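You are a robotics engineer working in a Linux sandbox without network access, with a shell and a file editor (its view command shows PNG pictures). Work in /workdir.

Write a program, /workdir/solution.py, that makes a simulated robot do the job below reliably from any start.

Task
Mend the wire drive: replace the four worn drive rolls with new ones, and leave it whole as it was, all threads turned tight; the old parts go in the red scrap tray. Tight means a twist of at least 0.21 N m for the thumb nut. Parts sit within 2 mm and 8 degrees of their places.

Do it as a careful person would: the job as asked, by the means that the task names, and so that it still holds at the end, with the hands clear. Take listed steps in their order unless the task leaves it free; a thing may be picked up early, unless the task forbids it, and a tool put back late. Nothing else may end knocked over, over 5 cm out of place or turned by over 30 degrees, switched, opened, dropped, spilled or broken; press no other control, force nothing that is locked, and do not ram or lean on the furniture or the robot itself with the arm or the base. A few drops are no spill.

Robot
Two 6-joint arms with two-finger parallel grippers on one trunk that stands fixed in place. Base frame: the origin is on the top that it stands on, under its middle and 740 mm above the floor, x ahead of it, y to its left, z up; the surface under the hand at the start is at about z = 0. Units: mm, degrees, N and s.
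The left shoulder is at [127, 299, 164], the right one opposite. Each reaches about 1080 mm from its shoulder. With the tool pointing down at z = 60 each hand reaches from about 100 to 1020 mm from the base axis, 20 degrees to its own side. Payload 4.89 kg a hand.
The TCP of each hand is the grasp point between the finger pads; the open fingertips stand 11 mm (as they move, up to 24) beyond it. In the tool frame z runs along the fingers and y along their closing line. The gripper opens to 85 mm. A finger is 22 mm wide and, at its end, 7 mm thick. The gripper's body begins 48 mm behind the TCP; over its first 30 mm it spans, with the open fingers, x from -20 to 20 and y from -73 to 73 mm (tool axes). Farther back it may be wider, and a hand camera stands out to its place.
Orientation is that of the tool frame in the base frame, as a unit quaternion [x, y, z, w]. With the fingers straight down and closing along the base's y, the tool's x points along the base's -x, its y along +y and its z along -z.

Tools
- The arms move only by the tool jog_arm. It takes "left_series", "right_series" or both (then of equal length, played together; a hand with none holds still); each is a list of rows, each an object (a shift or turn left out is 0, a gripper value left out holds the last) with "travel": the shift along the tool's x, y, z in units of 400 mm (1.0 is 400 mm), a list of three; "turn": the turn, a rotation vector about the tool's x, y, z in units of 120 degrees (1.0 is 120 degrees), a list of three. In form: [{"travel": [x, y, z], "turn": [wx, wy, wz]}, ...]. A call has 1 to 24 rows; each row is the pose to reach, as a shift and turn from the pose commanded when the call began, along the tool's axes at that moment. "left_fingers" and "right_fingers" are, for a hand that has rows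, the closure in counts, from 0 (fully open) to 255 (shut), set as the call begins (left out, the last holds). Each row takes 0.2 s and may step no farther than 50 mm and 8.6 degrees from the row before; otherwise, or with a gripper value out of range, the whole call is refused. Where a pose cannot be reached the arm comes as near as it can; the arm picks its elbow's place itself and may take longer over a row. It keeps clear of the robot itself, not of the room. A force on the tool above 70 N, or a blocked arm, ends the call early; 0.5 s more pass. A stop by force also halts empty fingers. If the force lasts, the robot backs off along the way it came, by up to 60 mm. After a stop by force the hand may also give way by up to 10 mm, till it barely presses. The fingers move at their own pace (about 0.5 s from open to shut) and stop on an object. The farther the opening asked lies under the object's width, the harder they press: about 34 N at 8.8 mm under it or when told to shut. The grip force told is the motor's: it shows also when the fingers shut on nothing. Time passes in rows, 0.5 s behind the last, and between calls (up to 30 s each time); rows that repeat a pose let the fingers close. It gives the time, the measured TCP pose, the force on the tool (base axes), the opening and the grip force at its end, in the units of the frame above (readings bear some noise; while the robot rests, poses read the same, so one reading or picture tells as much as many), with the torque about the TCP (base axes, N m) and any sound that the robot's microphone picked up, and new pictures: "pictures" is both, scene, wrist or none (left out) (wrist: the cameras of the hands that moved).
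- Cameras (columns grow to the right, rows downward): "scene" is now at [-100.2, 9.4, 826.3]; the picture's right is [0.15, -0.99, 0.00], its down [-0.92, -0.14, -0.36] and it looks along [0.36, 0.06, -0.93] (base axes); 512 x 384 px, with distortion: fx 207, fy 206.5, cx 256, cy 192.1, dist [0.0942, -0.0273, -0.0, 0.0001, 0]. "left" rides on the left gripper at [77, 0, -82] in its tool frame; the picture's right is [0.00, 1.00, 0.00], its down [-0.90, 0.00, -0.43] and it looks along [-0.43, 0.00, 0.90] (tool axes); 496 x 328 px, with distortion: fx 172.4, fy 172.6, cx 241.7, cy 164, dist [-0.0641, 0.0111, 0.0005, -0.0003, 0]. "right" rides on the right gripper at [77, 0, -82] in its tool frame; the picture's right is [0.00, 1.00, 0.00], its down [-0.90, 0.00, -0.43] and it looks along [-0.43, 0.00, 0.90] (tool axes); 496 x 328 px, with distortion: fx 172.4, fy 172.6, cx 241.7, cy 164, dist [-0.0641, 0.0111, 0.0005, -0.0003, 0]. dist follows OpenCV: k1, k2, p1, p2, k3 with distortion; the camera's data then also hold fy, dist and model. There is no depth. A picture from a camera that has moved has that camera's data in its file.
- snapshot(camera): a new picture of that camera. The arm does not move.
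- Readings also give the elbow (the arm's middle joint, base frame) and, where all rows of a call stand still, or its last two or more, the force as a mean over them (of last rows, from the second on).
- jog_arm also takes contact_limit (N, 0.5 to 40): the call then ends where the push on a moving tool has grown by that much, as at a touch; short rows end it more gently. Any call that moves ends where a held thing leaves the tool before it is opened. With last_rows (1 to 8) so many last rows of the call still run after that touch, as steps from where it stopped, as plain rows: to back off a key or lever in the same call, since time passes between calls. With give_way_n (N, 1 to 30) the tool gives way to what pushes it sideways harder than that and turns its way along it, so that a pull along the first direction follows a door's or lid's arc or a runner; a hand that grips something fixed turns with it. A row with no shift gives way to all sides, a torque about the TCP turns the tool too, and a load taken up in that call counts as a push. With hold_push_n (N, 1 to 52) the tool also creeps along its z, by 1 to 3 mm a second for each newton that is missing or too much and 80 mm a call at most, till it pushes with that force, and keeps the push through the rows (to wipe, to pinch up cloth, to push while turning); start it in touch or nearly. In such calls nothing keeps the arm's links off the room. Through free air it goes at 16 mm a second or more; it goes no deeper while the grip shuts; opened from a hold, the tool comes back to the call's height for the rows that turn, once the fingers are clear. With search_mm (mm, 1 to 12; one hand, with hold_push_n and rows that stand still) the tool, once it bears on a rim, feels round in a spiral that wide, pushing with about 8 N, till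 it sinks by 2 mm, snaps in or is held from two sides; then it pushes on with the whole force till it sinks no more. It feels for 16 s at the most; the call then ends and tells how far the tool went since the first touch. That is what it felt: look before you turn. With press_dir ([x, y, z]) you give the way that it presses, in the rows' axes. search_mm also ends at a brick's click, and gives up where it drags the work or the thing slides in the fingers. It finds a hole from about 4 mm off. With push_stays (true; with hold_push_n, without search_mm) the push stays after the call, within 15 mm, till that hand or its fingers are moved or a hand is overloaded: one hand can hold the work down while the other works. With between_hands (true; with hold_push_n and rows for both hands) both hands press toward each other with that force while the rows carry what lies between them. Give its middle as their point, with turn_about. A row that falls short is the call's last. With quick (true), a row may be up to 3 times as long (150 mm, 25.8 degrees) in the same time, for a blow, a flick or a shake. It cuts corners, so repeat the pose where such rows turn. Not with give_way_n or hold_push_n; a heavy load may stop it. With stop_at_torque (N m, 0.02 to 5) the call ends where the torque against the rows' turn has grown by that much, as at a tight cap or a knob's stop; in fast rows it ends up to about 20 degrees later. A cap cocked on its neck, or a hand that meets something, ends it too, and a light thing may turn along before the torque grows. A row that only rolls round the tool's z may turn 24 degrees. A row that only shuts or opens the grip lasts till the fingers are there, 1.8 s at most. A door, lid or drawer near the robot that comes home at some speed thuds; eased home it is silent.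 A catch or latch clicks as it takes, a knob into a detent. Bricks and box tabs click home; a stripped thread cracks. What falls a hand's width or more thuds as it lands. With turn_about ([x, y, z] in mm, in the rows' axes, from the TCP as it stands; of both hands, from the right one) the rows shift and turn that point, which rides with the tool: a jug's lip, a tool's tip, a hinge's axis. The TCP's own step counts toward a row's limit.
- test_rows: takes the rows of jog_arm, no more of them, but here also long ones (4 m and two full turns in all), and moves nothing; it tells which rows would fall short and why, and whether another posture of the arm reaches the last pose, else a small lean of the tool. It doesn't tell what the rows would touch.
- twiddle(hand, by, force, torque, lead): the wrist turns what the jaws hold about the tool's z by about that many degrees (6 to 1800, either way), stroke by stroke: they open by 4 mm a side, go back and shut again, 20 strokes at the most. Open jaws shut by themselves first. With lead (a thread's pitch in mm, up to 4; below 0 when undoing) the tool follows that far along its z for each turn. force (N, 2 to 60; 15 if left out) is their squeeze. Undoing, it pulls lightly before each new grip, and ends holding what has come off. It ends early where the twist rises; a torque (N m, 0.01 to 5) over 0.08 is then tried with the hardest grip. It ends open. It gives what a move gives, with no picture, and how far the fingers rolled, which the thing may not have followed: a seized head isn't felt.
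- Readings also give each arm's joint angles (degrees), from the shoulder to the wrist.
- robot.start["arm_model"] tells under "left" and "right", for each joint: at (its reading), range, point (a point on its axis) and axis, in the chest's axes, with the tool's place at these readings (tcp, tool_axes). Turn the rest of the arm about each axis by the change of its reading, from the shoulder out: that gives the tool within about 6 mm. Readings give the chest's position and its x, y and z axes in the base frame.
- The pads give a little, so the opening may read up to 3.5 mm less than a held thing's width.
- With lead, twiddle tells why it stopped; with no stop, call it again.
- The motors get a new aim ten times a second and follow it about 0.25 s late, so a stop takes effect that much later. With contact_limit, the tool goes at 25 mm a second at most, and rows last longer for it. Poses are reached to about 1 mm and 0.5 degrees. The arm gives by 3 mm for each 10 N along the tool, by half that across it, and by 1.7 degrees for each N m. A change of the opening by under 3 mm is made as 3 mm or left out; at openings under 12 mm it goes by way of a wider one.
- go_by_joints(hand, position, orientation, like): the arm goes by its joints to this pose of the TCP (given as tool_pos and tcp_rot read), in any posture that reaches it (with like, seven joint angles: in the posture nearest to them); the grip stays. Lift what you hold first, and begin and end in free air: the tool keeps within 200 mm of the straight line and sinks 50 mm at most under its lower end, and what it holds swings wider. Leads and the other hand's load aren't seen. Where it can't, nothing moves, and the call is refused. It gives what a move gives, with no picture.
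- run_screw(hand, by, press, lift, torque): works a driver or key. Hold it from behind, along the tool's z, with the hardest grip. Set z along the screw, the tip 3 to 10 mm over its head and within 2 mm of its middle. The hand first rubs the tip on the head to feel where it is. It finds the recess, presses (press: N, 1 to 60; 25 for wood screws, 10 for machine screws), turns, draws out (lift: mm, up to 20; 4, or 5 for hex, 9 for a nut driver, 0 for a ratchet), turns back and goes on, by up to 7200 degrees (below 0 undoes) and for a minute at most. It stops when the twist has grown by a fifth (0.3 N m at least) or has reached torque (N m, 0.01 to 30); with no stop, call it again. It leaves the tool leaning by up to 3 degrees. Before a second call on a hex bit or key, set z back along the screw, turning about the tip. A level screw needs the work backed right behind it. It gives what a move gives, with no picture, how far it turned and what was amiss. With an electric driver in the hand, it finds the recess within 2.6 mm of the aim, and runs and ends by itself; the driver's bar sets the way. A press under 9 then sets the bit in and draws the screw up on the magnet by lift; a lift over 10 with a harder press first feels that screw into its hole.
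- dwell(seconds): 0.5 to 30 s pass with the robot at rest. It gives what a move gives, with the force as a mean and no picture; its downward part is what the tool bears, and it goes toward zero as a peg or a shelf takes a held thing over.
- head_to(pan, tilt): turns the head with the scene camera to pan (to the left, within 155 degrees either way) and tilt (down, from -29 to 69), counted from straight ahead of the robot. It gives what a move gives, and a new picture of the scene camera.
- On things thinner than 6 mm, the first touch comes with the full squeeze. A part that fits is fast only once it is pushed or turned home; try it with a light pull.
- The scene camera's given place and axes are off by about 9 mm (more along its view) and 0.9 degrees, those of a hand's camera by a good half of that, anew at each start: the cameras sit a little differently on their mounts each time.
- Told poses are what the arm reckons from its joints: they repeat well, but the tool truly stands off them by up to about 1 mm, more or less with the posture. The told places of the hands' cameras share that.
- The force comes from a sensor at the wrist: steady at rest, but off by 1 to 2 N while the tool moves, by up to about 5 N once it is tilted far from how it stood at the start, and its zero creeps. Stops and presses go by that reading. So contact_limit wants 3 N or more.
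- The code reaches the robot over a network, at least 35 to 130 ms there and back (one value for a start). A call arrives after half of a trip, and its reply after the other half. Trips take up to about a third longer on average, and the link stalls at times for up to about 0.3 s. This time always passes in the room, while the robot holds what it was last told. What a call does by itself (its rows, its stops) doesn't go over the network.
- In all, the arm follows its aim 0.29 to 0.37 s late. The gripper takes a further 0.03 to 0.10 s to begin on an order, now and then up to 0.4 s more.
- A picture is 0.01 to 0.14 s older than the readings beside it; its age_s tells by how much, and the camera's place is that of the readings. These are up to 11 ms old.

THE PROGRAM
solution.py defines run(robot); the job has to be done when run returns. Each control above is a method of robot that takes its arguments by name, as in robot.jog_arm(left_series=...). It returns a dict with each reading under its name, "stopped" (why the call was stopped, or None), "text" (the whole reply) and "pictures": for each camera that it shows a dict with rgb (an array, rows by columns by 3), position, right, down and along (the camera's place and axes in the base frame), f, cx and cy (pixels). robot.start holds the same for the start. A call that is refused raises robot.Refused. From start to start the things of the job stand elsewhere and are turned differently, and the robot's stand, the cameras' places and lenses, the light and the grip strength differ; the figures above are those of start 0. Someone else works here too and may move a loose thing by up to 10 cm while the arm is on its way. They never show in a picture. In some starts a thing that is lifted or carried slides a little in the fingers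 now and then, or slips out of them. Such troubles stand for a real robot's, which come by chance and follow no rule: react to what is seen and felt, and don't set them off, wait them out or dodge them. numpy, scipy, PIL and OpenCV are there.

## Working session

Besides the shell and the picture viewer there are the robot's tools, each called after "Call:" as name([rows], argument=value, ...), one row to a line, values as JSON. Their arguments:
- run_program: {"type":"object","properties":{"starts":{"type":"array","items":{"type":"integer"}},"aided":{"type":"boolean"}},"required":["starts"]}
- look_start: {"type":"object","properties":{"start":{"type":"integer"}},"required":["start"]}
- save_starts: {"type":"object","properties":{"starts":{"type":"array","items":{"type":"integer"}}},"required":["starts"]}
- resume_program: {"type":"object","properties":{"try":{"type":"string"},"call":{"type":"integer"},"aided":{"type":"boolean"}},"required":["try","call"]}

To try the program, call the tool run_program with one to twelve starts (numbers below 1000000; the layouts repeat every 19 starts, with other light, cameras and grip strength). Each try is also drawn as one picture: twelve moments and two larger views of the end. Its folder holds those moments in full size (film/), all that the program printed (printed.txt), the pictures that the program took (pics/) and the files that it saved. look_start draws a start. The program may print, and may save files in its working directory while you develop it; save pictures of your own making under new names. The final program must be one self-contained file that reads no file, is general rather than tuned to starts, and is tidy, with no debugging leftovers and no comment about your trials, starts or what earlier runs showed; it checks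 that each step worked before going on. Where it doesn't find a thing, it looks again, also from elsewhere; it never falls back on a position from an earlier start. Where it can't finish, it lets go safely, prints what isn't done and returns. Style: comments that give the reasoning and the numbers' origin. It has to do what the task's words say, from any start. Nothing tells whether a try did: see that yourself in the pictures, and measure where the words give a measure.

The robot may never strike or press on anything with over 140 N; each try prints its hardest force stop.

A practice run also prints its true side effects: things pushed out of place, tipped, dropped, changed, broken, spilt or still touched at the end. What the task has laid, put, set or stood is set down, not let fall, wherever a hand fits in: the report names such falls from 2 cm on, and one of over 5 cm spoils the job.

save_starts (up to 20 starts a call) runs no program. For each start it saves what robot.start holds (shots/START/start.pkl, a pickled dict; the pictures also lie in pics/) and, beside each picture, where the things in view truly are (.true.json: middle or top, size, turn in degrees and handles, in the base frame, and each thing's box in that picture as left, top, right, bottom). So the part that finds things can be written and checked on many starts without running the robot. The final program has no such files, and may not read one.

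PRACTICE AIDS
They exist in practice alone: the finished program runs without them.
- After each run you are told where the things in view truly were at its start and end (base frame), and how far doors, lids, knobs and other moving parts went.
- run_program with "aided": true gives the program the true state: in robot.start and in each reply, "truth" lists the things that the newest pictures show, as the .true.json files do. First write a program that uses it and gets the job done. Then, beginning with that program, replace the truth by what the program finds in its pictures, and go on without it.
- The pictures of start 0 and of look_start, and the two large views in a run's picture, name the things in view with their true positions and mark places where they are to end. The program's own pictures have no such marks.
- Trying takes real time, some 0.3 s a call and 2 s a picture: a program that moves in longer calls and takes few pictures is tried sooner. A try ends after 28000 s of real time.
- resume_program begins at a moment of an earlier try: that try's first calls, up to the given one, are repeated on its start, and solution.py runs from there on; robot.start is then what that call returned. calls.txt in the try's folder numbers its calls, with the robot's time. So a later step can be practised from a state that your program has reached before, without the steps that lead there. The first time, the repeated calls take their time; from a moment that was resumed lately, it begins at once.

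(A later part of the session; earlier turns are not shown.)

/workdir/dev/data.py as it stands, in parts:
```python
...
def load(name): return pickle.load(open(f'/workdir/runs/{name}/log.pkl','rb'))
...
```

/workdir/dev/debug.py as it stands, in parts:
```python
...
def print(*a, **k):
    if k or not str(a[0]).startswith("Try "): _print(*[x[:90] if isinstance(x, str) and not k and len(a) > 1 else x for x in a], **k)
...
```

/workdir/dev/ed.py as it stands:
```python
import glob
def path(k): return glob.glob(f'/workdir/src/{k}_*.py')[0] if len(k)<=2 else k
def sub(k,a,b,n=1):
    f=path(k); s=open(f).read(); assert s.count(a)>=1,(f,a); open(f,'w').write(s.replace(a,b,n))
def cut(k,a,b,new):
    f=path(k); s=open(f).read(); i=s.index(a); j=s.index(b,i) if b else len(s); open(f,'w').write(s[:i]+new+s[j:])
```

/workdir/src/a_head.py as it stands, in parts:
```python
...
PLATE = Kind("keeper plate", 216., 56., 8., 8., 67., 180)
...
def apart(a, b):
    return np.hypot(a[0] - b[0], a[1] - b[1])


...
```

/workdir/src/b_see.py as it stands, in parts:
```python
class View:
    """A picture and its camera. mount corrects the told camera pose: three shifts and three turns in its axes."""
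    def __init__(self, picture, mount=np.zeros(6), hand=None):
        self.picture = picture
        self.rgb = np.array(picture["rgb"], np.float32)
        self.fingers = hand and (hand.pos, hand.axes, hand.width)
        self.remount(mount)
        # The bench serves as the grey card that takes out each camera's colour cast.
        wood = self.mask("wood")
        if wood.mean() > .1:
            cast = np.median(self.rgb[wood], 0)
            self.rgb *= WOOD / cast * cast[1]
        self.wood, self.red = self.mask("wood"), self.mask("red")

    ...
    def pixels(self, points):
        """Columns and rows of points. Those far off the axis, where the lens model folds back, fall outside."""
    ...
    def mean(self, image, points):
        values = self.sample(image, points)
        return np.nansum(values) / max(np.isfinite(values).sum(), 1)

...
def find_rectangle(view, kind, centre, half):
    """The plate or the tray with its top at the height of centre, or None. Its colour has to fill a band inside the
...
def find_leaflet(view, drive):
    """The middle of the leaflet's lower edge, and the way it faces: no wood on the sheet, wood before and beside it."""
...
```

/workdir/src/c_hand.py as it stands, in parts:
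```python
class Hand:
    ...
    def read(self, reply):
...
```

Call:
run_program(starts=[48,49,50,51,52,53,54,74,75,76,79,82])

```text
start 48: the program ran to its end; ended at 1206 s after 440 calls; force stops 0; side effects: none; picture: runs/026_start48/film.png
truly, at the start (base frame, mm): new drive roll middle [199.0, 80.0, 6.0], turned -41.0 degrees; new drive roll middle [96.0, 251.0, 6.0], turned -46.0 degrees; new drive roll middle [323.0, 367.0, 6.0], turned 45.0 degrees; new drive roll middle [462.0, 157.0, 6.0], turned -119.0 degrees; keeper plate middle [300.0, 70.0, 91.0], turned -90.0 degrees; thumb nut middle [300.0, 162.0, 104.0], turned -90.0 degrees; thumb nut middle [300.0, -22.0, 104.0], turned -90.0 degrees; worn drive roll middle [279.0, 108.0, 80.0], turned -90.0 degrees; worn drive roll middle [279.0, 32.0, 80.0], turned -90.0 degrees; worn drive roll middle [320.0, 108.0, 80.0], turned -90.0 degrees; worn drive roll middle [320.0, 32.0, 80.0], turned -90.0 degrees; red scrap tray top [282.0, -153.0, 4.0], turned -82.0 degrees; leaflet middle [615.0, 118.0, 133.0], turned -93.0 degrees; corner block middle [482.0, -355.0, 22.0], turned -90.0 degrees; red scrap tray middle [282.0, -153.0, 15.0], turned -82.0 degrees; corner block middle [377.0, -355.0, 22.0], turned -90.0 degrees
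truly, at the end (base frame, mm): new drive roll middle [321.0, 108.0, 80.0], turned -30.0 degrees; new drive roll middle [321.0, 32.0, 80.0], turned -29.0 degrees; new drive roll middle [280.0, 32.0, 80.0], turned 29.0 degrees; new drive roll middle [280.0, 108.0, 80.0], turned -91.0 degrees; keeper plate middle [300.0, 70.0, 91.0], turned -90.0 degrees; thumb nut middle [300.0, 162.0, 104.0], turned -83.0 degrees; thumb nut middle [300.0, -22.0, 104.0], turned 154.0 degrees; worn drive roll middle [246.0, -129.0, 10.0], turned -170.0 degrees; worn drive roll middle [310.0, -118.0, 10.0], turned -170.0 degrees; worn drive roll middle [256.0, -185.0, 10.0], turned -170.0 degrees; worn drive roll middle [319.0, -174.0, 10.0], turned -170.0 degrees; red scrap tray top [282.0, -153.0, 4.0], turned -82.0 degrees; red scrap tray middle [282.0, -153.0, 15.0], turned -82.0 degrees
Done.

start 49: the program ran to its end; ended at 23 s after 7 calls; force stops 0; side effects: none; picture: runs/026_start49/film.png
truly, at the start (base frame, mm): new drive roll middle [165.0, 7.0, 6.0], turned -178.0 degrees; new drive roll middle [148.0, 234.0, 6.0], turned -163.0 degrees; new drive roll middle [280.0, 196.0, 6.0], turned -97.0 degrees; new drive roll middle [374.0, 197.0, 6.0], turned 115.0 degrees; keeper plate middle [300.0, -30.0, 91.0], turned -90.0 degrees; thumb nut middle [300.0, 62.0, 104.0], turned -90.0 degrees; thumb nut middle [300.0, -122.0, 104.0], turned -90.0 degrees; worn drive roll middle [279.0, 8.0, 80.0], turned -90.0 degrees; worn drive roll middle [280.0, -68.0, 80.0], turned -90.0 degrees; worn drive roll middle [320.0, 8.0, 80.0], turned -90.0 degrees; worn drive roll middle [321.0, -68.0, 80.0], turned -90.0 degrees; red scrap tray top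 [223.0, -244.0, 4.0], turned -72.0 degrees; corner block middle [482.0, -455.0, 22.0], turned -90.0 degrees; corner block middle [482.0, -560.0, 22.0], turned -90.0 degrees; corner block middle [377.0, -455.0, 22.0], turned -90.0 degrees; leaflet middle [590.0, -93.0, 133.0], turned -97.0 degrees
truly, at the end (base frame, mm): new drive roll middle [165.0, 7.0, 6.0], turned -178.0 degrees; new drive roll middle [148.0, 234.0, 6.0], turned -163.0 degrees; new drive roll middle [280.0, 196.0, 6.0], turned -97.0 degrees; new drive roll middle [374.0, 197.0, 6.0], turned 115.0 degrees; keeper plate middle [300.0, -30.0, 91.0], turned -90.0 degrees; thumb nut middle [300.0, 62.0, 104.0], turned -90.0 degrees; thumb nut middle [300.0, -122.0, 104.0], turned -90.0 degrees; worn drive roll middle [279.0, 8.0, 80.0], turned -90.0 degrees; worn drive roll middle [280.0, -68.0, 80.0], turned -90.0 degrees; worn drive roll middle [320.0, 8.0, 80.0], turned -90.0 degrees; worn drive roll middle [321.0, -68.0, 80.0], turned -90.0 degrees; red scrap tray top [223.0, -244.0, 4.0], turned -72.0 degrees
Stopped: the wire drive isn't to be seen. Not done: thumb nut off, thumb nut off, keeper plate off, look at the shafts, look into the tray, worn roll into the tray, worn roll into the tray, worn roll into the tray, worn roll into the tray, new roll on, new roll on, new roll on, new roll on, look at the new rolls, keeper plate on, thumb nut on, thumb nut on, look into the tray, count the worn rolls, stand clear

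start 50: the program ran to its end; ended at 1522 s after 717 calls; force stops 0; side effects: none; picture: runs/026_start50/film.png
truly, at the start (base frame, mm): new drive roll middle [370.0, 318.0, 6.0], turned -104.0 degrees; new drive roll middle [292.0, 282.0, 6.0], turned 80.0 degrees; new drive roll middle [114.0, 82.0, 6.0], turned -23.0 degrees; keeper plate middle [250.0, 70.0, 91.0], turned -90.0 degrees; thumb nut middle [250.0, 162.0, 104.0], turned -90.0 degrees; thumb nut middle [250.0, -22.0, 104.0], turned -90.0 degrees; worn drive roll middle [229.0, 108.0, 80.0], turned -90.0 degrees; worn drive roll middle [229.0, 32.0, 80.0], turned -90.0 degrees; red scrap tray top [204.0, -170.0, 4.0], turned -100.0 degrees; leaflet middle [547.0, 177.0, 133.0], turned -98.0 degrees
truly, at the end (base frame, mm): new drive roll middle [230.0, 32.0, 80.0], turned 90.0 degrees; new drive roll middle [271.0, 32.0, 80.0], turned -91.0 degrees; new drive roll middle [230.0, 108.0, 80.0], turned 91.0 degrees; new drive roll middle [271.0, 108.0, 80.0], turned -31.0 degrees; keeper plate middle [250.0, 70.0, 91.0], turned -90.0 degrees; thumb nut middle [250.0, 162.0, 104.0], turned -78.0 degrees; thumb nut middle [250.0, -22.0, 104.0], turned -78.0 degrees; worn drive roll middle [239.0, -148.0, 10.0], turned -10.0 degrees; worn drive roll middle [176.0, -137.0, 10.0], turned -10.0 degrees; worn drive roll middle [167.0, -194.0, 10.0], turned 169.0 degrees; worn drive roll middle [230.0, -203.0, 10.0], turned -10.0 degrees; red scrap tray top [204.0, -170.0, 4.0], turned -100.0 degrees; red scrap tray middle [204.0, -170.0, 15.0], turned -100.0 degrees
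Try 1: the keeper plate does not go onto its seat.
Try 2: the keeper plate does not go onto its seat.
Done.

start 51: the program ran to its end; ended at 1388 s after 605 calls; force stops 0; side effects: none; picture: runs/026_start51/film.png
truly, at the start (base frame, mm): new drive roll middle [214.0, 310.0, 6.0], turned -86.0 degrees; new drive roll middle [122.0, 219.0, 6.0], turned -159.0 degrees; new drive roll middle [230.0, 413.0, 6.0], turned -149.0 degrees; new drive roll middle [104.0, 298.0, 6.0], turned 170.0 degrees; keeper plate middle [250.0, 120.0, 91.0], turned -90.0 degrees; thumb nut middle [250.0, 212.0, 104.0], turned -90.0 degrees; thumb nut middle [250.0, 28.0, 104.0], turned -90.0 degrees; worn drive roll middle [229.0, 158.0, 80.0], turned -90.0 degrees; worn drive roll middle [229.0, 82.0, 80.0], turned -90.0 degrees; worn drive roll middle [270.0, 158.0, 80.0], turned -90.0 degrees; worn drive roll middle [270.0, 82.0, 80.0], turned -90.0 degrees; red scrap tray top [284.0, -131.0, 4.0], turned -117.0 degrees; leaflet middle [561.0, 245.0, 133.0], turned -94.0 degrees; red scrap tray middle [284.0, -131.0, 15.0], turned -117.0 degrees
truly, at the end (base frame, mm): new drive roll middle [230.0, 158.0, 80.0], turned -90.0 degrees; new drive roll middle [271.0, 158.0, 80.0], turned -150.0 degrees; new drive roll middle [229.0, 82.0, 80.0], turned -150.0 degrees; new drive roll middle [270.0, 82.0, 80.0], turned -89.0 degrees; keeper plate middle [250.0, 120.0, 91.0], turned -90.0 degrees; thumb nut middle [250.0, 212.0, 104.0], turned -139.0 degrees; thumb nut middle [250.0, 28.0, 104.0], turned -22.0 degrees; worn drive roll middle [301.0, -171.0, 10.0], turned -25.0 degrees; worn drive roll middle [244.0, -144.0, 10.0], turned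 -25.0 degrees; worn drive roll middle [325.0, -120.0, 10.0], turned -25.0 degrees; worn drive roll middle [267.0, -93.0, 10.0], turned -25.0 degrees; red scrap tray top [284.0, -131.0, 4.0], turned -117.0 degrees; red scrap tray middle [284.0, -131.0, 15.0], turned -117.0 degrees; stop pin middle [240.0, -274.0, 30.0], turned 90.0 degrees; corner block middle [327.0, -305.0, 22.0], turned -90.0 degrees
Try 1: the keeper plate does not go onto its seat.
Done.

start 52: the program ran to its end; ended at 1265 s after 498 calls; force stops 0; side effects: none; picture: runs/026_start52/film.png
truly, at the start (base frame, mm): new drive roll middle [147.0, 232.0, 6.0], turned -168.0 degrees; new drive roll middle [386.0, 301.0, 6.0], turned 144.0 degrees; new drive roll middle [499.0, 265.0, 6.0], turned -46.0 degrees; keeper plate middle [300.0, 70.0, 91.0], turned -90.0 degrees; thumb nut middle [300.0, 162.0, 104.0], turned -90.0 degrees; thumb nut middle [300.0, -22.0, 104.0], turned -90.0 degrees; worn drive roll middle [279.0, 108.0, 80.0], turned -90.0 degrees; worn drive roll middle [279.0, 32.0, 80.0], turned -90.0 degrees; worn drive roll middle [320.0, 108.0, 80.0], turned -90.0 degrees; worn drive roll middle [320.0, 32.0, 80.0], turned -90.0 degrees; red scrap tray top [260.0, -192.0, 4.0], turned -74.0 degrees; leaflet middle [627.0, 3.0, 133.0], turned -88.0 degrees; red scrap tray middle [260.0, -192.0, 15.0], turned -74.0 degrees; corner block middle [482.0, -355.0, 22.0], turned -90.0 degrees; stop pin middle [290.0, -324.0, 30.0], turned 90.0 degrees; corner block middle [377.0, -355.0, 22.0], turned -90.0 degrees
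truly, at the end (base frame, mm): new drive roll middle [279.0, 32.0, 80.0], turned -89.0 degrees; new drive roll middle [279.0, 108.0, 80.0], turned 148.0 degrees; new drive roll middle [321.0, 108.0, 80.0], turned 150.0 degrees; new drive roll middle [320.0, 32.0, 80.0], turned 29.0 degrees; keeper plate middle [300.0, 70.0, 91.0], turned -90.0 degrees; thumb nut middle [300.0, 162.0, 104.0], turned -138.0 degrees; thumb nut middle [300.0, -22.0, 104.0], turned -26.0 degrees; worn drive roll middle [221.0, -172.0, 10.0], turned -165.0 degrees; worn drive roll middle [282.0, -157.0, 10.0], turned -165.0 degrees; worn drive roll middle [236.0, -227.0, 10.0], turned -165.0 degrees; worn drive roll middle [297.0, -210.0, 10.0], turned -165.0 degrees; red scrap tray top [260.0, -192.0, 4.0], turned -74.0 degrees; leaflet middle [627.0, 3.0, 133.0], turned -88.0 degrees; red scrap tray middle [260.0, -192.0, 15.0], turned -74.0 degrees
Done.

start 53: the program ran to its end; ended at 1205 s after 446 calls; force stops 0; side effects: none; picture: runs/026_start53/film.png
truly, at the start (base frame, mm): new drive roll middle [514.0, 221.0, 6.0], turned -81.0 degrees; new drive roll middle [388.0, 251.0, 6.0], turned 163.0 degrees; new drive roll middle [142.0, -62.0, 6.0], turned -96.0 degrees; new drive roll middle [350.0, 142.0, 6.0], turned 151.0 degrees; keeper plate middle [300.0, -30.0, 91.0], turned -90.0 degrees; thumb nut middle [300.0, 62.0, 104.0], turned -90.0 degrees; thumb nut middle [300.0, -122.0, 104.0], turned -90.0 degrees; worn drive roll middle [279.0, 8.0, 80.0], turned -90.0 degrees; worn drive roll middle [279.0, -68.0, 80.0], turned -90.0 degrees; worn drive roll middle [320.0, 8.0, 80.0], turned -90.0 degrees; worn drive roll middle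 [320.0, -68.0, 80.0], turned -90.0 degrees; red scrap tray top [329.0, -284.0, 4.0], turned -83.0 degrees; leaflet middle [603.0, -71.0, 133.0], turned -89.0 degrees; red scrap tray middle [329.0, -284.0, 15.0], turned -83.0 degrees; corner block middle [482.0, -455.0, 22.0], turned -90.0 degrees; corner block middle [377.0, -455.0, 22.0], turned -90.0 degrees
truly, at the end (base frame, mm): new drive roll middle [280.0, -68.0, 80.0], turned -29.0 degrees; new drive roll middle [321.0, -68.0, 80.0], turned 153.0 degrees; new drive roll middle [280.0, 8.0, 80.0], turned -91.0 degrees; new drive roll middle [320.0, 8.0, 80.0], turned 147.0 degrees; keeper plate middle [300.0, -30.0, 91.0], turned -90.0 degrees; thumb nut middle [300.0, 62.0, 104.0], turned -136.0 degrees; thumb nut middle [300.0, -122.0, 104.0], turned -30.0 degrees; worn drive roll middle [294.0, -260.0, 10.0], turned -175.0 degrees; worn drive roll middle [358.0, -254.0, 10.0], turned -175.0 degrees; worn drive roll middle [299.0, -315.0, 10.0], turned -175.0 degrees; worn drive roll middle [363.0, -310.0, 10.0], turned -175.0 degrees; red scrap tray top [329.0, -284.0, 4.0], turned -83.0 degrees; leaflet middle [603.0, -71.0, 133.0], turned -89.0 degrees; red scrap tray middle [329.0, -284.0, 15.0], turned -83.0 degrees
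Done.

start 54: the program ran to its end; ended at 1342 s after 558 calls; force stops 0; side effects: none; picture: runs/026_start54/film.png
truly, at the start (base frame, mm): new drive roll middle [435.0, 352.0, 6.0], turned -33.0 degrees; new drive roll middle [271.0, 245.0, 6.0], turned -165.0 degrees; new drive roll middle [382.0, 210.0, 6.0], turned 175.0 degrees; new drive roll middle [192.0, 241.0, 6.0], turned -36.0 degrees; keeper plate middle [300.0, 20.0, 91.0], turned -90.0 degrees; thumb nut middle [300.0, 112.0, 104.0], turned -90.0 degrees; thumb nut middle [300.0, -72.0, 104.0], turned -90.0 degrees; worn drive roll middle [279.0, 58.0, 80.0], turned -90.0 degrees; worn drive roll middle [279.0, -18.0, 80.0], turned -90.0 degrees; worn drive roll middle [320.0, 58.0, 80.0], turned -90.0 degrees; worn drive roll middle [320.0, -18.0, 80.0], turned -90.0 degrees; red scrap tray top [197.0, -208.0, 4.0], turned -65.0 degrees; leaflet middle [604.0, 28.0, 133.0], turned -91.0 degrees; corner block middle [482.0, -405.0, 22.0], turned -90.0 degrees; corner block middle [377.0, -405.0, 22.0], turned -90.0 degrees; stop pin middle [290.0, -374.0, 30.0], turned 90.0 degrees
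truly, at the end (base frame, mm): new drive roll middle [279.0, -18.0, 80.0], turned -30.0 degrees; new drive roll middle [321.0, 58.0, 80.0], turned 147.0 degrees; new drive roll middle [320.0, -18.0, 80.0], turned -150.0 degrees; new drive roll middle [280.0, 58.0, 80.0], turned -30.0 degrees; keeper plate middle [300.0, 20.0, 91.0], turned -90.0 degrees; thumb nut middle [300.0, 112.0, 104.0], turned -137.0 degrees; thumb nut middle [300.0, -72.0, 104.0], turned -20.0 degrees; worn drive roll middle [156.0, -197.0, 10.0], turned -155.0 degrees; worn drive roll middle [213.0, -169.0, 10.0], turned -155.0 degrees; worn drive roll middle [181.0, -249.0, 10.0], turned -155.0 degrees; worn drive roll middle [237.0, -219.0, 10.0], turned -155.0 degrees; red scrap tray top [197.0, -208.0, 4.0], turned -65.0 degrees; leaflet middle [604.0, 28.0, 133.0], turned -91.0 degrees
Try 1: the right arm stopped in row 4 (right hand): the held thing left the tool.
Done.

start 74: the program ran to its end; ended at 1415 s after 621 calls; force stops 1, the hardest at 70 N; side effects: none; picture: runs/026_start74/film.png
truly, at the start (base frame, mm): new drive roll middle [110.0, 14.0, 6.0], turned -163.0 degrees; new drive roll middle [428.0, 247.0, 6.0], turned 103.0 degrees; new drive roll middle [308.0, 158.0, 6.0], turned -27.0 degrees; new drive roll middle [418.0, 166.0, 6.0], turned 56.0 degrees; keeper plate middle [300.0, -30.0, 91.0], turned -90.0 degrees; thumb nut middle [300.0, 62.0, 104.0], turned -90.0 degrees; thumb nut middle [300.0, -122.0, 104.0], turned -90.0 degrees; worn drive roll middle [279.0, 8.0, 80.0], turned -90.0 degrees; worn drive roll middle [280.0, -68.0, 80.0], turned -90.0 degrees; worn drive roll middle [320.0, 8.0, 80.0], turned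 -90.0 degrees; worn drive roll middle [321.0, -68.0, 80.0], turned -90.0 degrees; red scrap tray top [230.0, -249.0, 4.0], turned -86.0 degrees; leaflet middle [589.0, -114.0, 133.0], turned -86.0 degrees; corner block middle [482.0, -455.0, 22.0], turned -90.0 degrees; corner block middle [377.0, -455.0, 22.0], turned -90.0 degrees; corner block middle [482.0, -560.0, 22.0], turned -90.0 degrees
truly, at the end (base frame, mm): new drive roll middle [280.0, 8.0, 80.0], turned 89.0 degrees; new drive roll middle [280.0, -68.0, 80.0], turned 91.0 degrees; new drive roll middle [321.0, 8.0, 80.0], turned 29.0 degrees; new drive roll middle [321.0, -68.0, 80.0], turned 30.0 degrees; keeper plate middle [300.0, -30.0, 91.0], turned -90.0 degrees; thumb nut middle [300.0, 62.0, 104.0], turned 69.0 degrees; thumb nut middle [300.0, -122.0, 104.0], turned 160.0 degrees; worn drive roll middle [195.0, -225.0, 10.0], turned -175.0 degrees; worn drive roll middle [258.0, -217.0, 10.0], turned -175.0 degrees; worn drive roll middle [200.0, -283.0, 10.0], turned -175.0 degrees; worn drive roll middle [264.0, -275.0, 10.0], turned -175.0 degrees; red scrap tray top [230.0, -249.0, 4.0], turned -86.0 degrees; leaflet middle [589.0, -114.0, 133.0], turned -86.0 degrees
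Try 1: the right arm stopped in row 4 (right hand): the held thing left the tool.
Try 2: the right arm stopped in row 8 (right hand): the force on the tool passed its limit at 70 N (the readings are from after the stop).
Done.

start 75: the program ran to its end; ended at 1294 s after 539 calls; force stops 0; side effects: none; picture: runs/026_start75/film.png
truly, at the start (base frame, mm): new drive roll middle [293.0, 262.0, 6.0], turned -63.0 degrees; new drive roll middle [402.0, 180.0, 6.0], turned 146.0 degrees; new drive roll middle [142.0, 169.0, 6.0], turned -30.0 degrees; new drive roll middle [251.0, 187.0, 6.0], turned -16.0 degrees; keeper plate middle [250.0, -80.0, 91.0], turned -90.0 degrees; thumb nut middle [250.0, 12.0, 104.0], turned -90.0 degrees; thumb nut middle [250.0, -172.0, 104.0], turned -90.0 degrees; worn drive roll middle [229.0, -42.0, 80.0], turned -90.0 degrees; worn drive roll middle [229.0, -118.0, 80.0], turned -90.0 degrees; worn drive roll middle [270.0, -42.0, 80.0], turned -90.0 degrees; worn drive roll middle [270.0, -118.0, 80.0], turned -90.0 degrees; red scrap tray top [260.0, -326.0, 4.0], turned -113.0 degrees; leaflet middle [547.0, -111.0, 133.0], turned -90.0 degrees; corner block middle [432.0, -505.0, 22.0], turned -90.0 degrees; corner block middle [432.0, -610.0, 22.0], turned -90.0 degrees; corner block middle [327.0, -505.0, 22.0], turned -90.0 degrees
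truly, at the end (base frame, mm): new drive roll middle [270.0, -118.0, 80.0], turned -87.0 degrees; new drive roll middle [229.0, -42.0, 80.0], turned 150.0 degrees; new drive roll middle [230.0, -118.0, 80.0], turned -30.0 degrees; new drive roll middle [271.0, -42.0, 80.0], turned 30.0 degrees; keeper plate middle [250.0, -80.0, 91.0], turned -90.0 degrees; thumb nut middle [250.0, 12.0, 104.0], turned -137.0 degrees; thumb nut middle [250.0, -172.0, 104.0], turned -26.0 degrees; worn drive roll middle [277.0, -366.0, 10.0], turned 155.0 degrees; worn drive roll middle [301.0, -314.0, 10.0], turned -25.0 degrees; worn drive roll middle [218.0, -342.0, 10.0], turned 155.0 degrees; worn drive roll middle [242.0, -288.0, 10.0], turned 155.0 degrees; red scrap tray top [260.0, -326.0, 4.0], turned -113.0 degrees; leaflet middle [547.0, -111.0, 133.0], turned -90.0 degrees
Try 1: the right arm stopped in row 4 (right hand): the held thing left the tool.
Done.

start 76: the program ran to its end; ended at 1274 s after 516 calls; force stops 0; side effects: none; picture: runs/026_start76/film.png
truly, at the start (base frame, mm): new drive roll middle [197.0, 342.0, 6.0], turned -4.0 degrees; new drive roll middle [107.0, 124.0, 6.0], turned -97.0 degrees; new drive roll middle [297.0, 377.0, 6.0], turned -66.0 degrees; new drive roll middle [141.0, 250.0, 6.0], turned -27.0 degrees; keeper plate middle [250.0, 120.0, 91.0], turned -90.0 degrees; thumb nut middle [250.0, 212.0, 104.0], turned -90.0 degrees; thumb nut middle [250.0, 28.0, 104.0], turned -90.0 degrees; worn drive roll middle [229.0, 158.0, 80.0], turned -90.0 degrees; worn drive roll middle [229.0, 82.0, 80.0], turned -90.0 degrees; worn drive roll middle [270.0, 158.0, 80.0], turned -90.0 degrees; worn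 drive roll middle [270.0, 82.0, 80.0], turned -90.0 degrees; red scrap tray top [183.0, -111.0, 4.0], turned -93.0 degrees; leaflet middle [516.0, 205.0, 133.0], turned -95.0 degrees; red scrap tray middle [183.0, -111.0, 15.0], turned -93.0 degrees
truly, at the end (base frame, mm): new drive roll middle [271.0, 82.0, 80.0], turned 30.0 degrees; new drive roll middle [230.0, 158.0, 80.0], turned -91.0 degrees; new drive roll middle [230.0, 82.0, 80.0], turned -30.0 degrees; new drive roll middle [271.0, 158.0, 80.0], turned -30.0 degrees; keeper plate middle [250.0, 120.0, 91.0], turned -90.0 degrees; thumb nut middle [250.0, 212.0, 104.0], turned 179.0 degrees; thumb nut middle [250.0, 28.0, 104.0], turned -33.0 degrees; worn drive roll middle [212.0, -142.0, 10.0], turned -5.0 degrees; worn drive roll middle [147.0, -137.0, 10.0], turned -5.0 degrees; worn drive roll middle [216.0, -86.0, 10.0], turned -5.0 degrees; worn drive roll middle [153.0, -79.0, 10.0], turned -5.0 degrees; red scrap tray top [183.0, -111.0, 4.0], turned -93.0 degrees; stop pin middle [240.0, -274.0, 30.0], turned 90.0 degrees; red scrap tray middle [183.0, -111.0, 15.0], turned -93.0 degrees; corner block middle [327.0, -305.0, 22.0], turned -90.0 degrees
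Done.

start 79: the program ran to its end; ended at 1274 s after 467 calls; force stops 0; side effects: none; picture: runs/026_start79/film.png
truly, at the start (base frame, mm): new drive roll middle [321.0, 291.0, 6.0], turned 99.0 degrees; new drive roll middle [161.0, 69.0, 6.0], turned -85.0 degrees; new drive roll middle [387.0, 348.0, 6.0], turned -67.0 degrees; new drive roll middle [119.0, 151.0, 6.0], turned -176.0 degrees; keeper plate middle [300.0, 70.0, 91.0], turned -90.0 degrees; thumb nut middle [300.0, 162.0, 104.0], turned -90.0 degrees; thumb nut middle [300.0, -22.0, 104.0], turned -90.0 degrees; worn drive roll middle [279.0, 108.0, 80.0], turned -90.0 degrees; worn drive roll middle [279.0, 32.0, 80.0], turned -90.0 degrees; worn drive roll middle [320.0, 108.0, 80.0], turned -90.0 degrees; red scrap tray top [232.0, -152.0, 4.0], turned -90.0 degrees; leaflet middle [563.0, 123.0, 133.0], turned -79.0 degrees; corner block middle [482.0, -355.0, 22.0], turned -90.0 degrees
truly, at the end (base frame, mm): new drive roll middle [321.0, 32.0, 80.0], turned 89.0 degrees; new drive roll middle [321.0, 108.0, 80.0], turned -88.0 degrees; new drive roll middle [280.0, 32.0, 80.0], turned -28.0 degrees; new drive roll middle [280.0, 108.0, 80.0], turned -151.0 degrees; keeper plate middle [300.0, 70.0, 91.0], turned -90.0 degrees; thumb nut middle [300.0, 162.0, 104.0], turned -61.0 degrees; thumb nut middle [300.0, -22.0, 104.0], turned 124.0 degrees; worn drive roll middle [200.0, -124.0, 10.0], turned 0.0 degrees; worn drive roll middle [264.0, -125.0, 10.0], turned 0.0 degrees; worn drive roll middle [201.0, -181.0, 10.0], turned 0.0 degrees; worn drive roll middle [264.0, -180.0, 10.0], turned 0.0 degrees; red scrap tray top [232.0, -152.0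, 4.0], turned -90.0 degrees; red scrap tray middle [232.0, -152.0, 15.0], turned -90.0 degrees; leaflet middle [563.0, 123.0, 133.0], turned -79.0 degrees; stop pin middle [290.0, -324.0, 30.0], turned 90.0 degrees
Done.

start 82: the program ran to its end; ended at 1662 s after 711 calls; force stops 0; side effects: none; picture: runs/026_start82/film.png
truly, at the start (base frame, mm): new drive roll middle [296.0, 447.0, 6.0], turned 170.0 degrees; new drive roll middle [490.0, 385.0, 6.0], turned -150.0 degrees; new drive roll middle [335.0, 303.0, 6.0], turned -90.0 degrees; new drive roll middle [129.0, 166.0, 6.0], turned -122.0 degrees; keeper plate middle [300.0, 120.0, 91.0], turned -90.0 degrees; thumb nut middle [300.0, 212.0, 104.0], turned -90.0 degrees; thumb nut middle [300.0, 28.0, 104.0], turned -90.0 degrees; worn drive roll middle [279.0, 158.0, 80.0], turned -90.0 degrees; worn drive roll middle [279.0, 82.0, 80.0], turned -90.0 degrees; worn drive roll middle [320.0, 158.0, 80.0], turned -90.0 degrees; worn drive roll middle [320.0, 82.0, 80.0], turned -90.0 degrees; red scrap tray top [254.0, -97.0, 4.0], turned -78.0 degrees; leaflet middle [528.0, 110.0, 133.0], turned -87.0 degrees; red scrap tray middle [254.0, -97.0, 15.0], turned -78.0 degrees
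truly, at the end (base frame, mm): new drive roll middle [279.0, 82.0, 80.0], turned 151.0 degrees; new drive roll middle [321.0, 82.0, 80.0], turned 150.0 degrees; new drive roll middle [321.0, 158.0, 80.0], turned -29.0 degrees; new drive roll middle [279.0, 158.0, 80.0], turned -149.0 degrees; keeper plate middle [300.0, 120.0, 91.0], turned -90.0 degrees; thumb nut middle [300.0, 212.0, 104.0], turned -138.0 degrees; thumb nut middle [300.0, 28.0, 104.0], turned -31.0 degrees; worn drive roll middle [217.0, -73.0, 10.0], turned -5.0 degrees; worn drive roll middle [280.0, -62.0, 10.0], turned -173.0 degrees; worn drive roll middle [226.0, -127.0, 10.0], turned -166.0 degrees; worn drive roll middle [290.0, -117.0, 10.0], turned -168.0 degrees; red scrap tray top [254.0, -97.0, 4.0], turned -78.0 degrees; leaflet middle [528.0, 110.0, 133.0], turned -87.0 degrees; red scrap tray middle [254.0, -97.0, 15.0], turned -78.0 degrees; stop pin middle [290.0, -274.0, 30.0], turned 90.0 degrees; corner block middle [377.0, -305.0, 22.0], turned -90.0 degrees
Try 1: the right arm stopped in row 10 (right hand): the held thing left the tool.
Try 1: the right arm stopped in row 4 (right hand): the held thing left the tool.
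Try 1: the right arm stopped in row 4 (right hand): the held thing left the tool.
Try 2: the right arm stopped in row 6 (right hand): the held thing left the tool.
Done.
```

```bash
cd /workdir; ls runs/026_start49/pics | tr '\n' ' '; ls shots | tr '\n' ' '; cat dev/lib.py; python - <<'EOF'
import cv2,glob,numpy as np
a=cv2.imread(sorted(glob.glob('/workdir/runs/026_start49/pics/*scene.png'))[1]); b=cv2.imread(sorted(glob.glob('/workdir/runs/026_start53/pics/*scene.png'))[1])
cv2.imwrite('/workdir/v/a.png',cv2.resize(np.hstack([a[90:280,150:380],b[90:280,150:380]]),None,fx=2,fy=2))
EOF
```

```text
000_left.json 000_left.png 000_right.json 000_right.png 000_scene.json 000_scene.png 007_scene.json 007_scene.png 008_scene.json 008_scene.png 009_scene.json 009_scene.png 0 1 10 11 12 13 14 15 16 17 18 2 3 4 5 6 7 8 9 import sys,glob,pickle,time; sys.path.insert(0,'/workdir/dev')
for f in sorted(glob.glob('/workdir/src/*.py')): exec(compile(open(f).read(),f,'exec'))
dbg=lambda *a:None
np.set_printoptions(precision=2,suppress=True,linewidth=220)
def save(ims,cols,out='v/a.png'):
    h=max(i.shape[0] for i in ims); w=max(i.shape[1] for i in ims); M=np.zeros((h*((len(ims)+cols-1)//cols),w*cols,3),np.uint8)
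    for k,i in enumerate(ims):
        i=np.clip(np.nan_to_num(i),0,255); M[k//cols*h:k//cols*h+i.shape[0],k%cols*w:k%cols*w+i.shape[1]]=i if i.ndim==3 else i[...,None]
    cv2.imwrite('/workdir/'+out,M[...,::-1])
def rgbplan(v,c,half,step): return np.dstack([v.plan(v.rgb[...,k],np.array(c,float),half,step)[0] for k in range(3)])[::-1,::-1]
class FH:
    def __init__(s,l): s.pos=np.array(l['mp']); s.axes=np.array(l['mR']); s.width=l['w']
def V(l,mount=np.zeros(6)): return View(l['pic'],mount,FH(l) if 'mp' in l else None)
```

View /workdir/v/a.png

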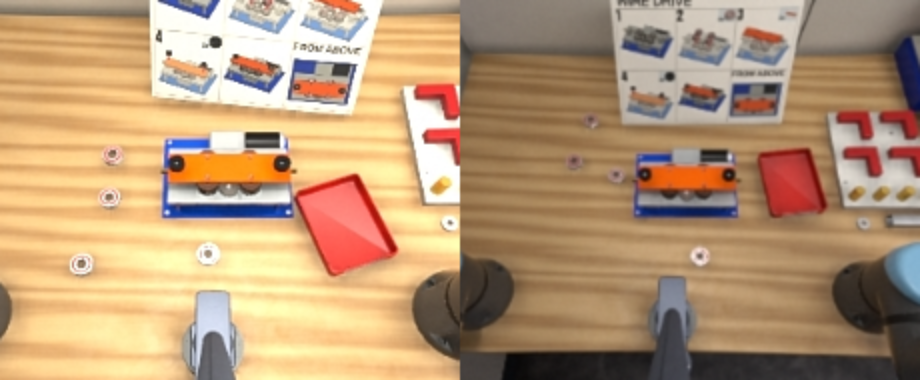

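Call:
save_starts(starts=[5000,5001,5002,5003,5004,5005,5006,5007,5008,5009,5010,5011,5012,5013,5014,5015,5016,5017,5018,5019])

```text
shots/5000: start.pkl, pics/000_scene.true.json, pics/000_right.true.json, pics/000_left.true.json
shots/5001: start.pkl, pics/000_scene.true.json, pics/000_right.true.json, pics/000_left.true.json
shots/5002: start.pkl, pics/000_scene.true.json, pics/000_right.true.json, pics/000_left.true.json
shots/5003: start.pkl, pics/000_scene.true.json, pics/000_right.true.json, pics/000_left.true.json
shots/5004: start.pkl, pics/000_scene.true.json, pics/000_right.true.json, pics/000_left.true.json
shots/5005: start.pkl, pics/000_scene.true.json, pics/000_right.true.json, pics/000_left.true.json
shots/5006: start.pkl, pics/000_scene.true.json, pics/000_right.true.json, pics/000_left.true.json
shots/5007: start.pkl, pics/000_scene.true.json, pics/000_right.true.json, pics/000_left.true.json
shots/5008: start.pkl, pics/000_scene.true.json, pics/000_right.true.json, pics/000_left.true.json
shots/5009: start.pkl, pics/000_scene.true.json, pics/000_right.true.json, pics/000_left.true.json
shots/5010: start.pkl, pics/000_scene.true.json, pics/000_right.true.json, pics/000_left.true.json
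shots/5011: start.pkl, pics/000_scene.true.json, pics/000_right.true.json, pics/000_left.true.json
shots/5012: start.pkl, pics/000_scene.true.json, pics/000_right.true.json, pics/000_left.true.json
shots/5013: start.pkl, pics/000_scene.true.json, pics/000_right.true.json, pics/000_left.true.json
shots/5014: start.pkl, pics/000_scene.true.json, pics/000_right.true.json, pics/000_left.true.json
shots/5015: start.pkl, pics/000_scene.true.json, pics/000_right.true.json, pics/000_left.true.json
shots/5016: start.pkl, pics/000_scene.true.json, pics/000_right.true.json, pics/000_left.true.json
shots/5017: start.pkl, pics/000_scene.true.json, pics/000_right.true.json, pics/000_left.true.json
shots/5018: start.pkl, pics/000_scene.true.json, pics/000_right.true.json, pics/000_left.true.json
shots/5019: start.pkl, pics/000_scene.true.json, pics/000_right.true.json, pics/000_left.true.json
```

Call:
save_starts(starts=[5020,5021,5022,5023,5024,5025,5026,5027,5028,5029,5030,5031,5032,5033,5034,5035,5036,5037,5038,5039])

```text
shots/5020: start.pkl, pics/000_scene.true.json, pics/000_right.true.json, pics/000_left.true.json
shots/5021: start.pkl, pics/000_scene.true.json, pics/000_right.true.json, pics/000_left.true.json
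shots/5022: start.pkl, pics/000_scene.true.json, pics/000_right.true.json, pics/000_left.true.json
shots/5023: start.pkl, pics/000_scene.true.json, pics/000_right.true.json, pics/000_left.true.json
shots/5024: start.pkl, pics/000_scene.true.json, pics/000_right.true.json, pics/000_left.true.json
shots/5025: start.pkl, pics/000_scene.true.json, pics/000_right.true.json, pics/000_left.true.json
shots/5026: start.pkl, pics/000_scene.true.json, pics/000_right.true.json, pics/000_left.true.json
shots/5027: start.pkl, pics/000_scene.true.json, pics/000_right.true.json, pics/000_left.true.json
shots/5028: start.pkl, pics/000_scene.true.json, pics/000_right.true.json, pics/000_left.true.json
shots/5029: start.pkl, pics/000_scene.true.json, pics/000_right.true.json, pics/000_left.true.json
shots/5030: start.pkl, pics/000_scene.true.json, pics/000_right.true.json, pics/000_left.true.json
shots/5031: start.pkl, pics/000_scene.true.json, pics/000_right.true.json, pics/000_left.true.json
shots/5032: start.pkl, pics/000_scene.true.json, pics/000_right.true.json, pics/000_left.true.json
shots/5033: start.pkl, pics/000_scene.true.json, pics/000_right.true.json, pics/000_left.true.json
shots/5034: start.pkl, pics/000_scene.true.json, pics/000_right.true.json, pics/000_left.true.json
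shots/5035: start.pkl, pics/000_scene.true.json, pics/000_right.true.json, pics/000_left.true.json
shots/5036: start.pkl, pics/000_scene.true.json, pics/000_right.true.json, pics/000_left.true.json
shots/5037: start.pkl, pics/000_scene.true.json, pics/000_right.true.json, pics/000_left.true.json
shots/5038: start.pkl, pics/000_scene.true.json, pics/000_right.true.json, pics/000_left.true.json
shots/5039: start.pkl, pics/000_scene.true.json, pics/000_right.true.json, pics/000_left.true.json
```

Call:
save_starts(starts=[5040,5041,5042,5043,5044,5045,5046,5047,5048,5049,5050,5051,5052,5053,5054,5055,5056,5057,5058,5059])

```text
shots/5040: start.pkl, pics/000_scene.true.json, pics/000_right.true.json, pics/000_left.true.json
shots/5041: start.pkl, pics/000_scene.true.json, pics/000_right.true.json, pics/000_left.true.json
shots/5042: start.pkl, pics/000_scene.true.json, pics/000_right.true.json, pics/000_left.true.json
shots/5043: start.pkl, pics/000_scene.true.json, pics/000_right.true.json, pics/000_left.true.json
shots/5044: start.pkl, pics/000_scene.true.json, pics/000_right.true.json, pics/000_left.true.json
shots/5045: start.pkl, pics/000_scene.true.json, pics/000_right.true.json, pics/000_left.true.json
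shots/5046: start.pkl, pics/000_scene.true.json, pics/000_right.true.json, pics/000_left.true.json
shots/5047: start.pkl, pics/000_scene.true.json, pics/000_right.true.json, pics/000_left.true.json
shots/5048: start.pkl, pics/000_scene.true.json, pics/000_right.true.json, pics/000_left.true.json
shots/5049: start.pkl, pics/000_scene.true.json, pics/000_right.true.json, pics/000_left.true.json
shots/5050: start.pkl, pics/000_scene.true.json, pics/000_right.true.json, pics/000_left.true.json
shots/5051: start.pkl, pics/000_scene.true.json, pics/000_right.true.json, pics/000_left.true.json
shots/5052: start.pkl, pics/000_scene.true.json, pics/000_right.true.json, pics/000_left.true.json
shots/5053: start.pkl, pics/000_scene.true.json, pics/000_right.true.json, pics/000_left.true.json
shots/5054: start.pkl, pics/000_scene.true.json, pics/000_right.true.json, pics/000_left.true.json
shots/5055: start.pkl, pics/000_scene.true.json, pics/000_right.true.json, pics/000_left.true.json
shots/5056: start.pkl, pics/000_scene.true.json, pics/000_right.true.json, pics/000_left.true.json
shots/5057: start.pkl, pics/000_scene.true.json, pics/000_right.true.json, pics/000_left.true.json
shots/5058: start.pkl, pics/000_scene.true.json, pics/000_right.true.json, pics/000_left.true.json
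shots/5059: start.pkl, pics/000_scene.true.json, pics/000_right.true.json, pics/000_left.true.json
```

Call:
save_starts(starts=[5060,5061,5062,5063,5064,5065,5066,5067,5068,5069,5070,5071,5072,5073,5074,5075,5076,5077,5078,5079])

```text
shots/5060: start.pkl, pics/000_scene.true.json, pics/000_right.true.json, pics/000_left.true.json
shots/5061: start.pkl, pics/000_scene.true.json, pics/000_right.true.json, pics/000_left.true.json
shots/5062: start.pkl, pics/000_scene.true.json, pics/000_right.true.json, pics/000_left.true.json
shots/5063: start.pkl, pics/000_scene.true.json, pics/000_right.true.json, pics/000_left.true.json
shots/5064: start.pkl, pics/000_scene.true.json, pics/000_right.true.json, pics/000_left.true.json
shots/5065: start.pkl, pics/000_scene.true.json, pics/000_right.true.json, pics/000_left.true.json
shots/5066: start.pkl, pics/000_scene.true.json, pics/000_right.true.json, pics/000_left.true.json
shots/5067: start.pkl, pics/000_scene.true.json, pics/000_right.true.json, pics/000_left.true.json
shots/5068: start.pkl, pics/000_scene.true.json, pics/000_right.true.json, pics/000_left.true.json
shots/5069: start.pkl, pics/000_scene.true.json, pics/000_right.true.json, pics/000_left.true.json
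shots/5070: start.pkl, pics/000_scene.true.json, pics/000_right.true.json, pics/000_left.true.json
shots/5071: start.pkl, pics/000_scene.true.json, pics/000_right.true.json, pics/000_left.true.json
shots/5072: start.pkl, pics/000_scene.true.json, pics/000_right.true.json, pics/000_left.true.json
shots/5073: start.pkl, pics/000_scene.true.json, pics/000_right.true.json, pics/000_left.true.json
shots/5074: start.pkl, pics/000_scene.true.json, pics/000_right.true.json, pics/000_left.true.json
shots/5075: start.pkl, pics/000_scene.true.json, pics/000_right.true.json, pics/000_left.true.json
shots/5076: start.pkl, pics/000_scene.true.json, pics/000_right.true.json, pics/000_left.true.json
shots/5077: start.pkl, pics/000_scene.true.json, pics/000_right.true.json, pics/000_left.true.json
shots/5078: start.pkl, pics/000_scene.true.json, pics/000_right.true.json, pics/000_left.true.json
shots/5079: start.pkl, pics/000_scene.true.json, pics/000_right.true.json, pics/000_left.true.json
```

Call:
save_starts(starts=[5080,5081,5082,5083,5084,5085,5086,5087,5088,5089,5090,5091,5092,5093,5094,5095,5096,5097,5098,49])

```text
shots/5080: start.pkl, pics/000_scene.true.json, pics/000_right.true.json, pics/000_left.true.json
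shots/5081: start.pkl, pics/000_scene.true.json, pics/000_right.true.json, pics/000_left.true.json
shots/5082: start.pkl, pics/000_scene.true.json, pics/000_right.true.json, pics/000_left.true.json
shots/5083: start.pkl, pics/000_scene.true.json, pics/000_right.true.json, pics/000_left.true.json
shots/5084: start.pkl, pics/000_scene.true.json, pics/000_right.true.json, pics/000_left.true.json
shots/5085: start.pkl, pics/000_scene.true.json, pics/000_right.true.json, pics/000_left.true.json
shots/5086: start.pkl, pics/000_scene.true.json, pics/000_right.true.json, pics/000_left.true.json
shots/5087: start.pkl, pics/000_scene.true.json, pics/000_right.true.json, pics/000_left.true.json
shots/5088: start.pkl, pics/000_scene.true.json, pics/000_right.true.json, pics/000_left.true.json
shots/5089: start.pkl, pics/000_scene.true.json, pics/000_right.true.json, pics/000_left.true.json
shots/5090: start.pkl, pics/000_scene.true.json, pics/000_right.true.json, pics/000_left.true.json
shots/5091: start.pkl, pics/000_scene.true.json, pics/000_right.true.json, pics/000_left.true.json
shots/5092: start.pkl, pics/000_scene.true.json, pics/000_right.true.json, pics/000_left.true.json
shots/5093: start.pkl, pics/000_scene.true.json, pics/000_right.true.json, pics/000_left.true.json
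shots/5094: start.pkl, pics/000_scene.true.json, pics/000_right.true.json, pics/000_left.true.json
shots/5095: start.pkl, pics/000_scene.true.json, pics/000_right.true.json, pics/000_left.true.json
shots/5096: start.pkl, pics/000_scene.true.json, pics/000_right.true.json, pics/000_left.true.json
shots/5097: start.pkl, pics/000_scene.true.json, pics/000_right.true.json, pics/000_left.true.json
shots/5098: start.pkl, pics/000_scene.true.json, pics/000_right.true.json, pics/000_left.true.json
shots/49: start.pkl, pics/000_scene.true.json, pics/000_right.true.json, pics/000_left.true.json
```

```bash
cd /workdir; cat > dev/t32.py <<'EOF'
exec(open('/workdir/dev/lib.py').read())
R={c:[] for c in ('scene','left','right')}
for f in sorted(glob.glob('shots/*/start.pkl')):
    s=pickle.load(open(f,'rb')); n=int(f.split('/')[1])
    for c in R:
        rgb=np.array(s['pictures'][c]['rgb'],np.float32)
        h,sa,v=cv2.split(cv2.cvtColor(cv2.GaussianBlur(rgb,(0,0),.7),cv2.COLOR_RGB2HSV))
        w=(h>20)&(h<62)&(sa>.2)&(sa<.72)&(v>60)
        m=np.median(rgb[w],0); R[c].append((n,*m,(rgb[w][:,0]>=248).mean(),m[0]/m[1],m[2]/m[1],(View(s['pictures'][c]).wood&w).sum()/w.sum(),rgb.mean(),s['pictures'][c]['f']))
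for c,r in R.items():
    r=np.array(r); print(c,'R,G,B,clip,r/g,b/g,woodshare,mean,f'); print(np.percentile(r[:,1:],[0,10,50,90,100],axis=0))
    print(' brightest',[(int(x[0]),int(x[2]),round(float(x[4]),2)) for x in r[np.argsort(-r[:,4])[:7]]],'darkest',[(int(x[0]),int(x[2])) for x in r[np.argsort(r[:,2])[:4]]])
EOF
OMP_NUM_THREADS=1 python dev/t32.py
```

```text
scene R,G,B,clip,r/g,b/g,woodshare,mean,f
[[106.    84.    59.     0.     1.15   0.67   0.32  78.54 184.5 ]
 [120.    97.    69.     0.     1.18   0.69   0.54  86.38 187.38]
 [139.   109.5   79.     0.     1.26   0.71   0.88  95.14 215.2 ]
 [164.8  134.2   96.     0.     1.3    0.77   0.98 114.73 244.56]
 [236.   188.   133.     0.43   1.34   0.82   1.   162.09 258.  ]]
 brightest [(49, 188, 0.43), (5049, 153, 0.12), (5052, 149, 0.06), (5074, 147, 0.04), (5025, 131, 0.04), (5069, 135, 0.04), (5062, 139, 0.03)] darkest [(2, 84), (8, 88), (5026, 92), (5031, 93)]
left R,G,B,clip,r/g,b/g,woodshare,mean,f
[[ 93.    76.    54.     0.     1.13   0.66   0.23  72.24 172.4 ]
 [112.8   93.8   67.     0.     1.16   0.68   0.43  85.24 172.4 ]
 [131.   105.    79.     0.     1.23   0.72   0.8   97.37 172.4 ]
 [157.   125.2   93.2    0.     1.29   0.8    0.99 112.04 172.4 ]
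 [188.   150.   116.     0.07   1.32   0.83   1.   139.38 172.4 ]]
 brightest [(5021, 147, 0.07), (5069, 125, 0.01), (5092, 150, 0.01), (5025, 131, 0.01), (5082, 121, 0.0), (5029, 102, 0.0), (5038, 122, 0.0)] darkest [(4, 76), (5033, 80), (5076, 86), (5039, 88)]
right R,G,B,clip,r/g,b/g,woodshare,mean,f
[[108.    87.    59.     0.     1.15   0.65   0.36  80.26 172.4 ]
 [121.    95.    66.     0.     1.21   0.67   0.57  86.6  172.4 ]
 [141.   112.    78.     0.     1.27   0.69   0.87 100.8  172.4 ]
 [165.2  132.    92.2    0.     1.31   0.74   0.97 118.21 172.4 ]
 [190.   151.   116.     0.03   1.35   0.8    1.   135.53 172.4 ]]
 brightest [(5018, 145, 0.03), (5061, 121, 0.01), (9, 146, 0.01), (7, 112, 0.01), (5088, 113, 0.01), (5050, 128, 0.01), (5067, 116, 0.0)] darkest [(5040, 87), (5080, 87), (5014, 89), (5006, 90)]
```

```bash
cd /workdir && cat > /tmp/e7.py <<'EOF'
exec(open('/workdir/dev/ed.py').read())
sub('b','''        # The bench serves as''','''        # In a bright picture red clips first. On wood and on the plate it goes with green over blue, which restores it.
        r, g, b = np.moveaxis(self.rgb, -1, 0)
        r[:] = np.maximum(r, (r > 240) * g * ((g + 8) / (b + 8)) ** .6)
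        # The bench serves as''')
EOF
cat > dev/t33.py <<'EOF'
exec(open('/workdir/dev/lib.py').read())
import json
def pic(f):
    p=json.load(open(f[:-4]+'.json')); p['rgb']=cv2.imread(f)[...,::-1]; return p
def gained(p,g): return dict(p,rgb=np.clip(np.float32(p['rgb'])*g,0,255).astype(np.uint8))
if __name__=='__main__':
  v=View(pic('runs/026_start49/pics/007_scene.png')); u=v.pixels(np.array([300,-30,95.])).astype(int)
  print(v.picture['rgb'][u[1],u[0]-8:u[0]+8:4].tolist(),v.rgb[u[1],u[0]],v.wood.mean())
  pl=find_rectangle(v,PLATE,[350,0,95],500); print(pl and (pl.top,pl.angle,find_leaflet(v,pl)))
  F=[sorted(glob.glob(d+'/pics/*scene.png'))[1] for d in sorted(glob.glob('runs/026_*'))]
  for G in (55,70,160,190,215):
    out=[]
    for f in F:
        p=pic(f); v0=View(p); g=np.median(v0.rgb[v0.wood][:,1]); 
        if g>170: continue
        v=View(gained(p,G/g)); pl=find_rectangle(v,PLATE,[350,0,95],500)
        if not pl: out.append('noplate'); continue
        a,b=find_leaflet(v0,pl),find_leaflet(v,pl); out.append((b is not None and int(apart(a,b)),round(float(v.wood.mean()/v0.wood.mean()),2)))
    print(G,*out)
EOF
OMP_NUM_THREADS=1 python dev/t33.py; python /tmp/e7.py;  OMP_NUM_THREADS=1 python dev/t33.py
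```

```text
[[255, 154, 18], [255, 154, 21], [254, 154, 21], [255, 155, 22]] [266.55 154.    20.57] 0.19500732421875
None
55 (0, 0.94) (0, 0.95) (0, 0.95) (0, 0.95) (0, 0.94) (0, 0.95) (1, 0.94) (0, 0.95) (0, 0.93) (0, 0.94) (3, 0.94)
70 (1, 0.97) (0, 0.96) (0, 0.97) (0, 0.97) (0, 0.95) (0, 0.97) (1, 0.96) (1, 0.97) (0, 0.95) (0, 0.97) (1, 0.96)
160 (0, 0.9) (2, 1.0) (1, 0.99) (0, 1.01) (0, 1.0) (1, 1.01) (1, 0.98) (0, 1.02) (0, 1.0) (0, 0.97) (3, 0.95)
190 (0, 0.8) (0, 0.91) (1, 0.83) (2, 0.84) (2, 0.87) noplate (2, 0.84) noplate noplate (1, 0.84) (3, 0.81)
215 noplate noplate noplate noplate noplate noplate noplate noplate noplate noplate noplate
[[255, 154, 18], [255, 154, 21], [254, 154, 21], [255, 155, 22]] [456.77 154.    20.38] 0.22919718424479166
(array([302., -33.,  95.]), np.float64(90.0), array([501.25, -81.25,  -6.75]))
55 (0, 0.94) (0, 0.95) (0, 0.95) (0, 0.95) (0, 0.94) (0, 0.95) (1, 0.94) (0, 0.95) (0, 0.93) (0, 0.94) (3, 0.94)
70 (1, 0.97) (0, 0.96) (0, 0.97) (0, 0.97) (0, 0.95) (0, 0.97) (1, 0.96) (1, 0.97) (0, 0.95) (0, 0.97) (1, 0.96)
160 (0, 1.0) (0, 1.01) (0, 1.01) (0, 1.01) (0, 0.99) (1, 1.01) (1, 1.0) (0, 1.02) (0, 1.0) (0, 1.0) (3, 1.0)
190 (0, 0.93) (1, 1.0) (1, 1.0) (1, 1.0) (1, 0.98) (1, 1.02) (0, 0.96) (0, 1.01) (2, 1.0) (0, 0.96) (4, 0.94)
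215 (0, 0.89) (2, 0.98) (0, 0.99) (1, 0.97) (2, 0.93) (1, 1.03) (0, 0.94) (2, 0.99) (0, 1.0) (0, 0.94) (3, 0.91)
```

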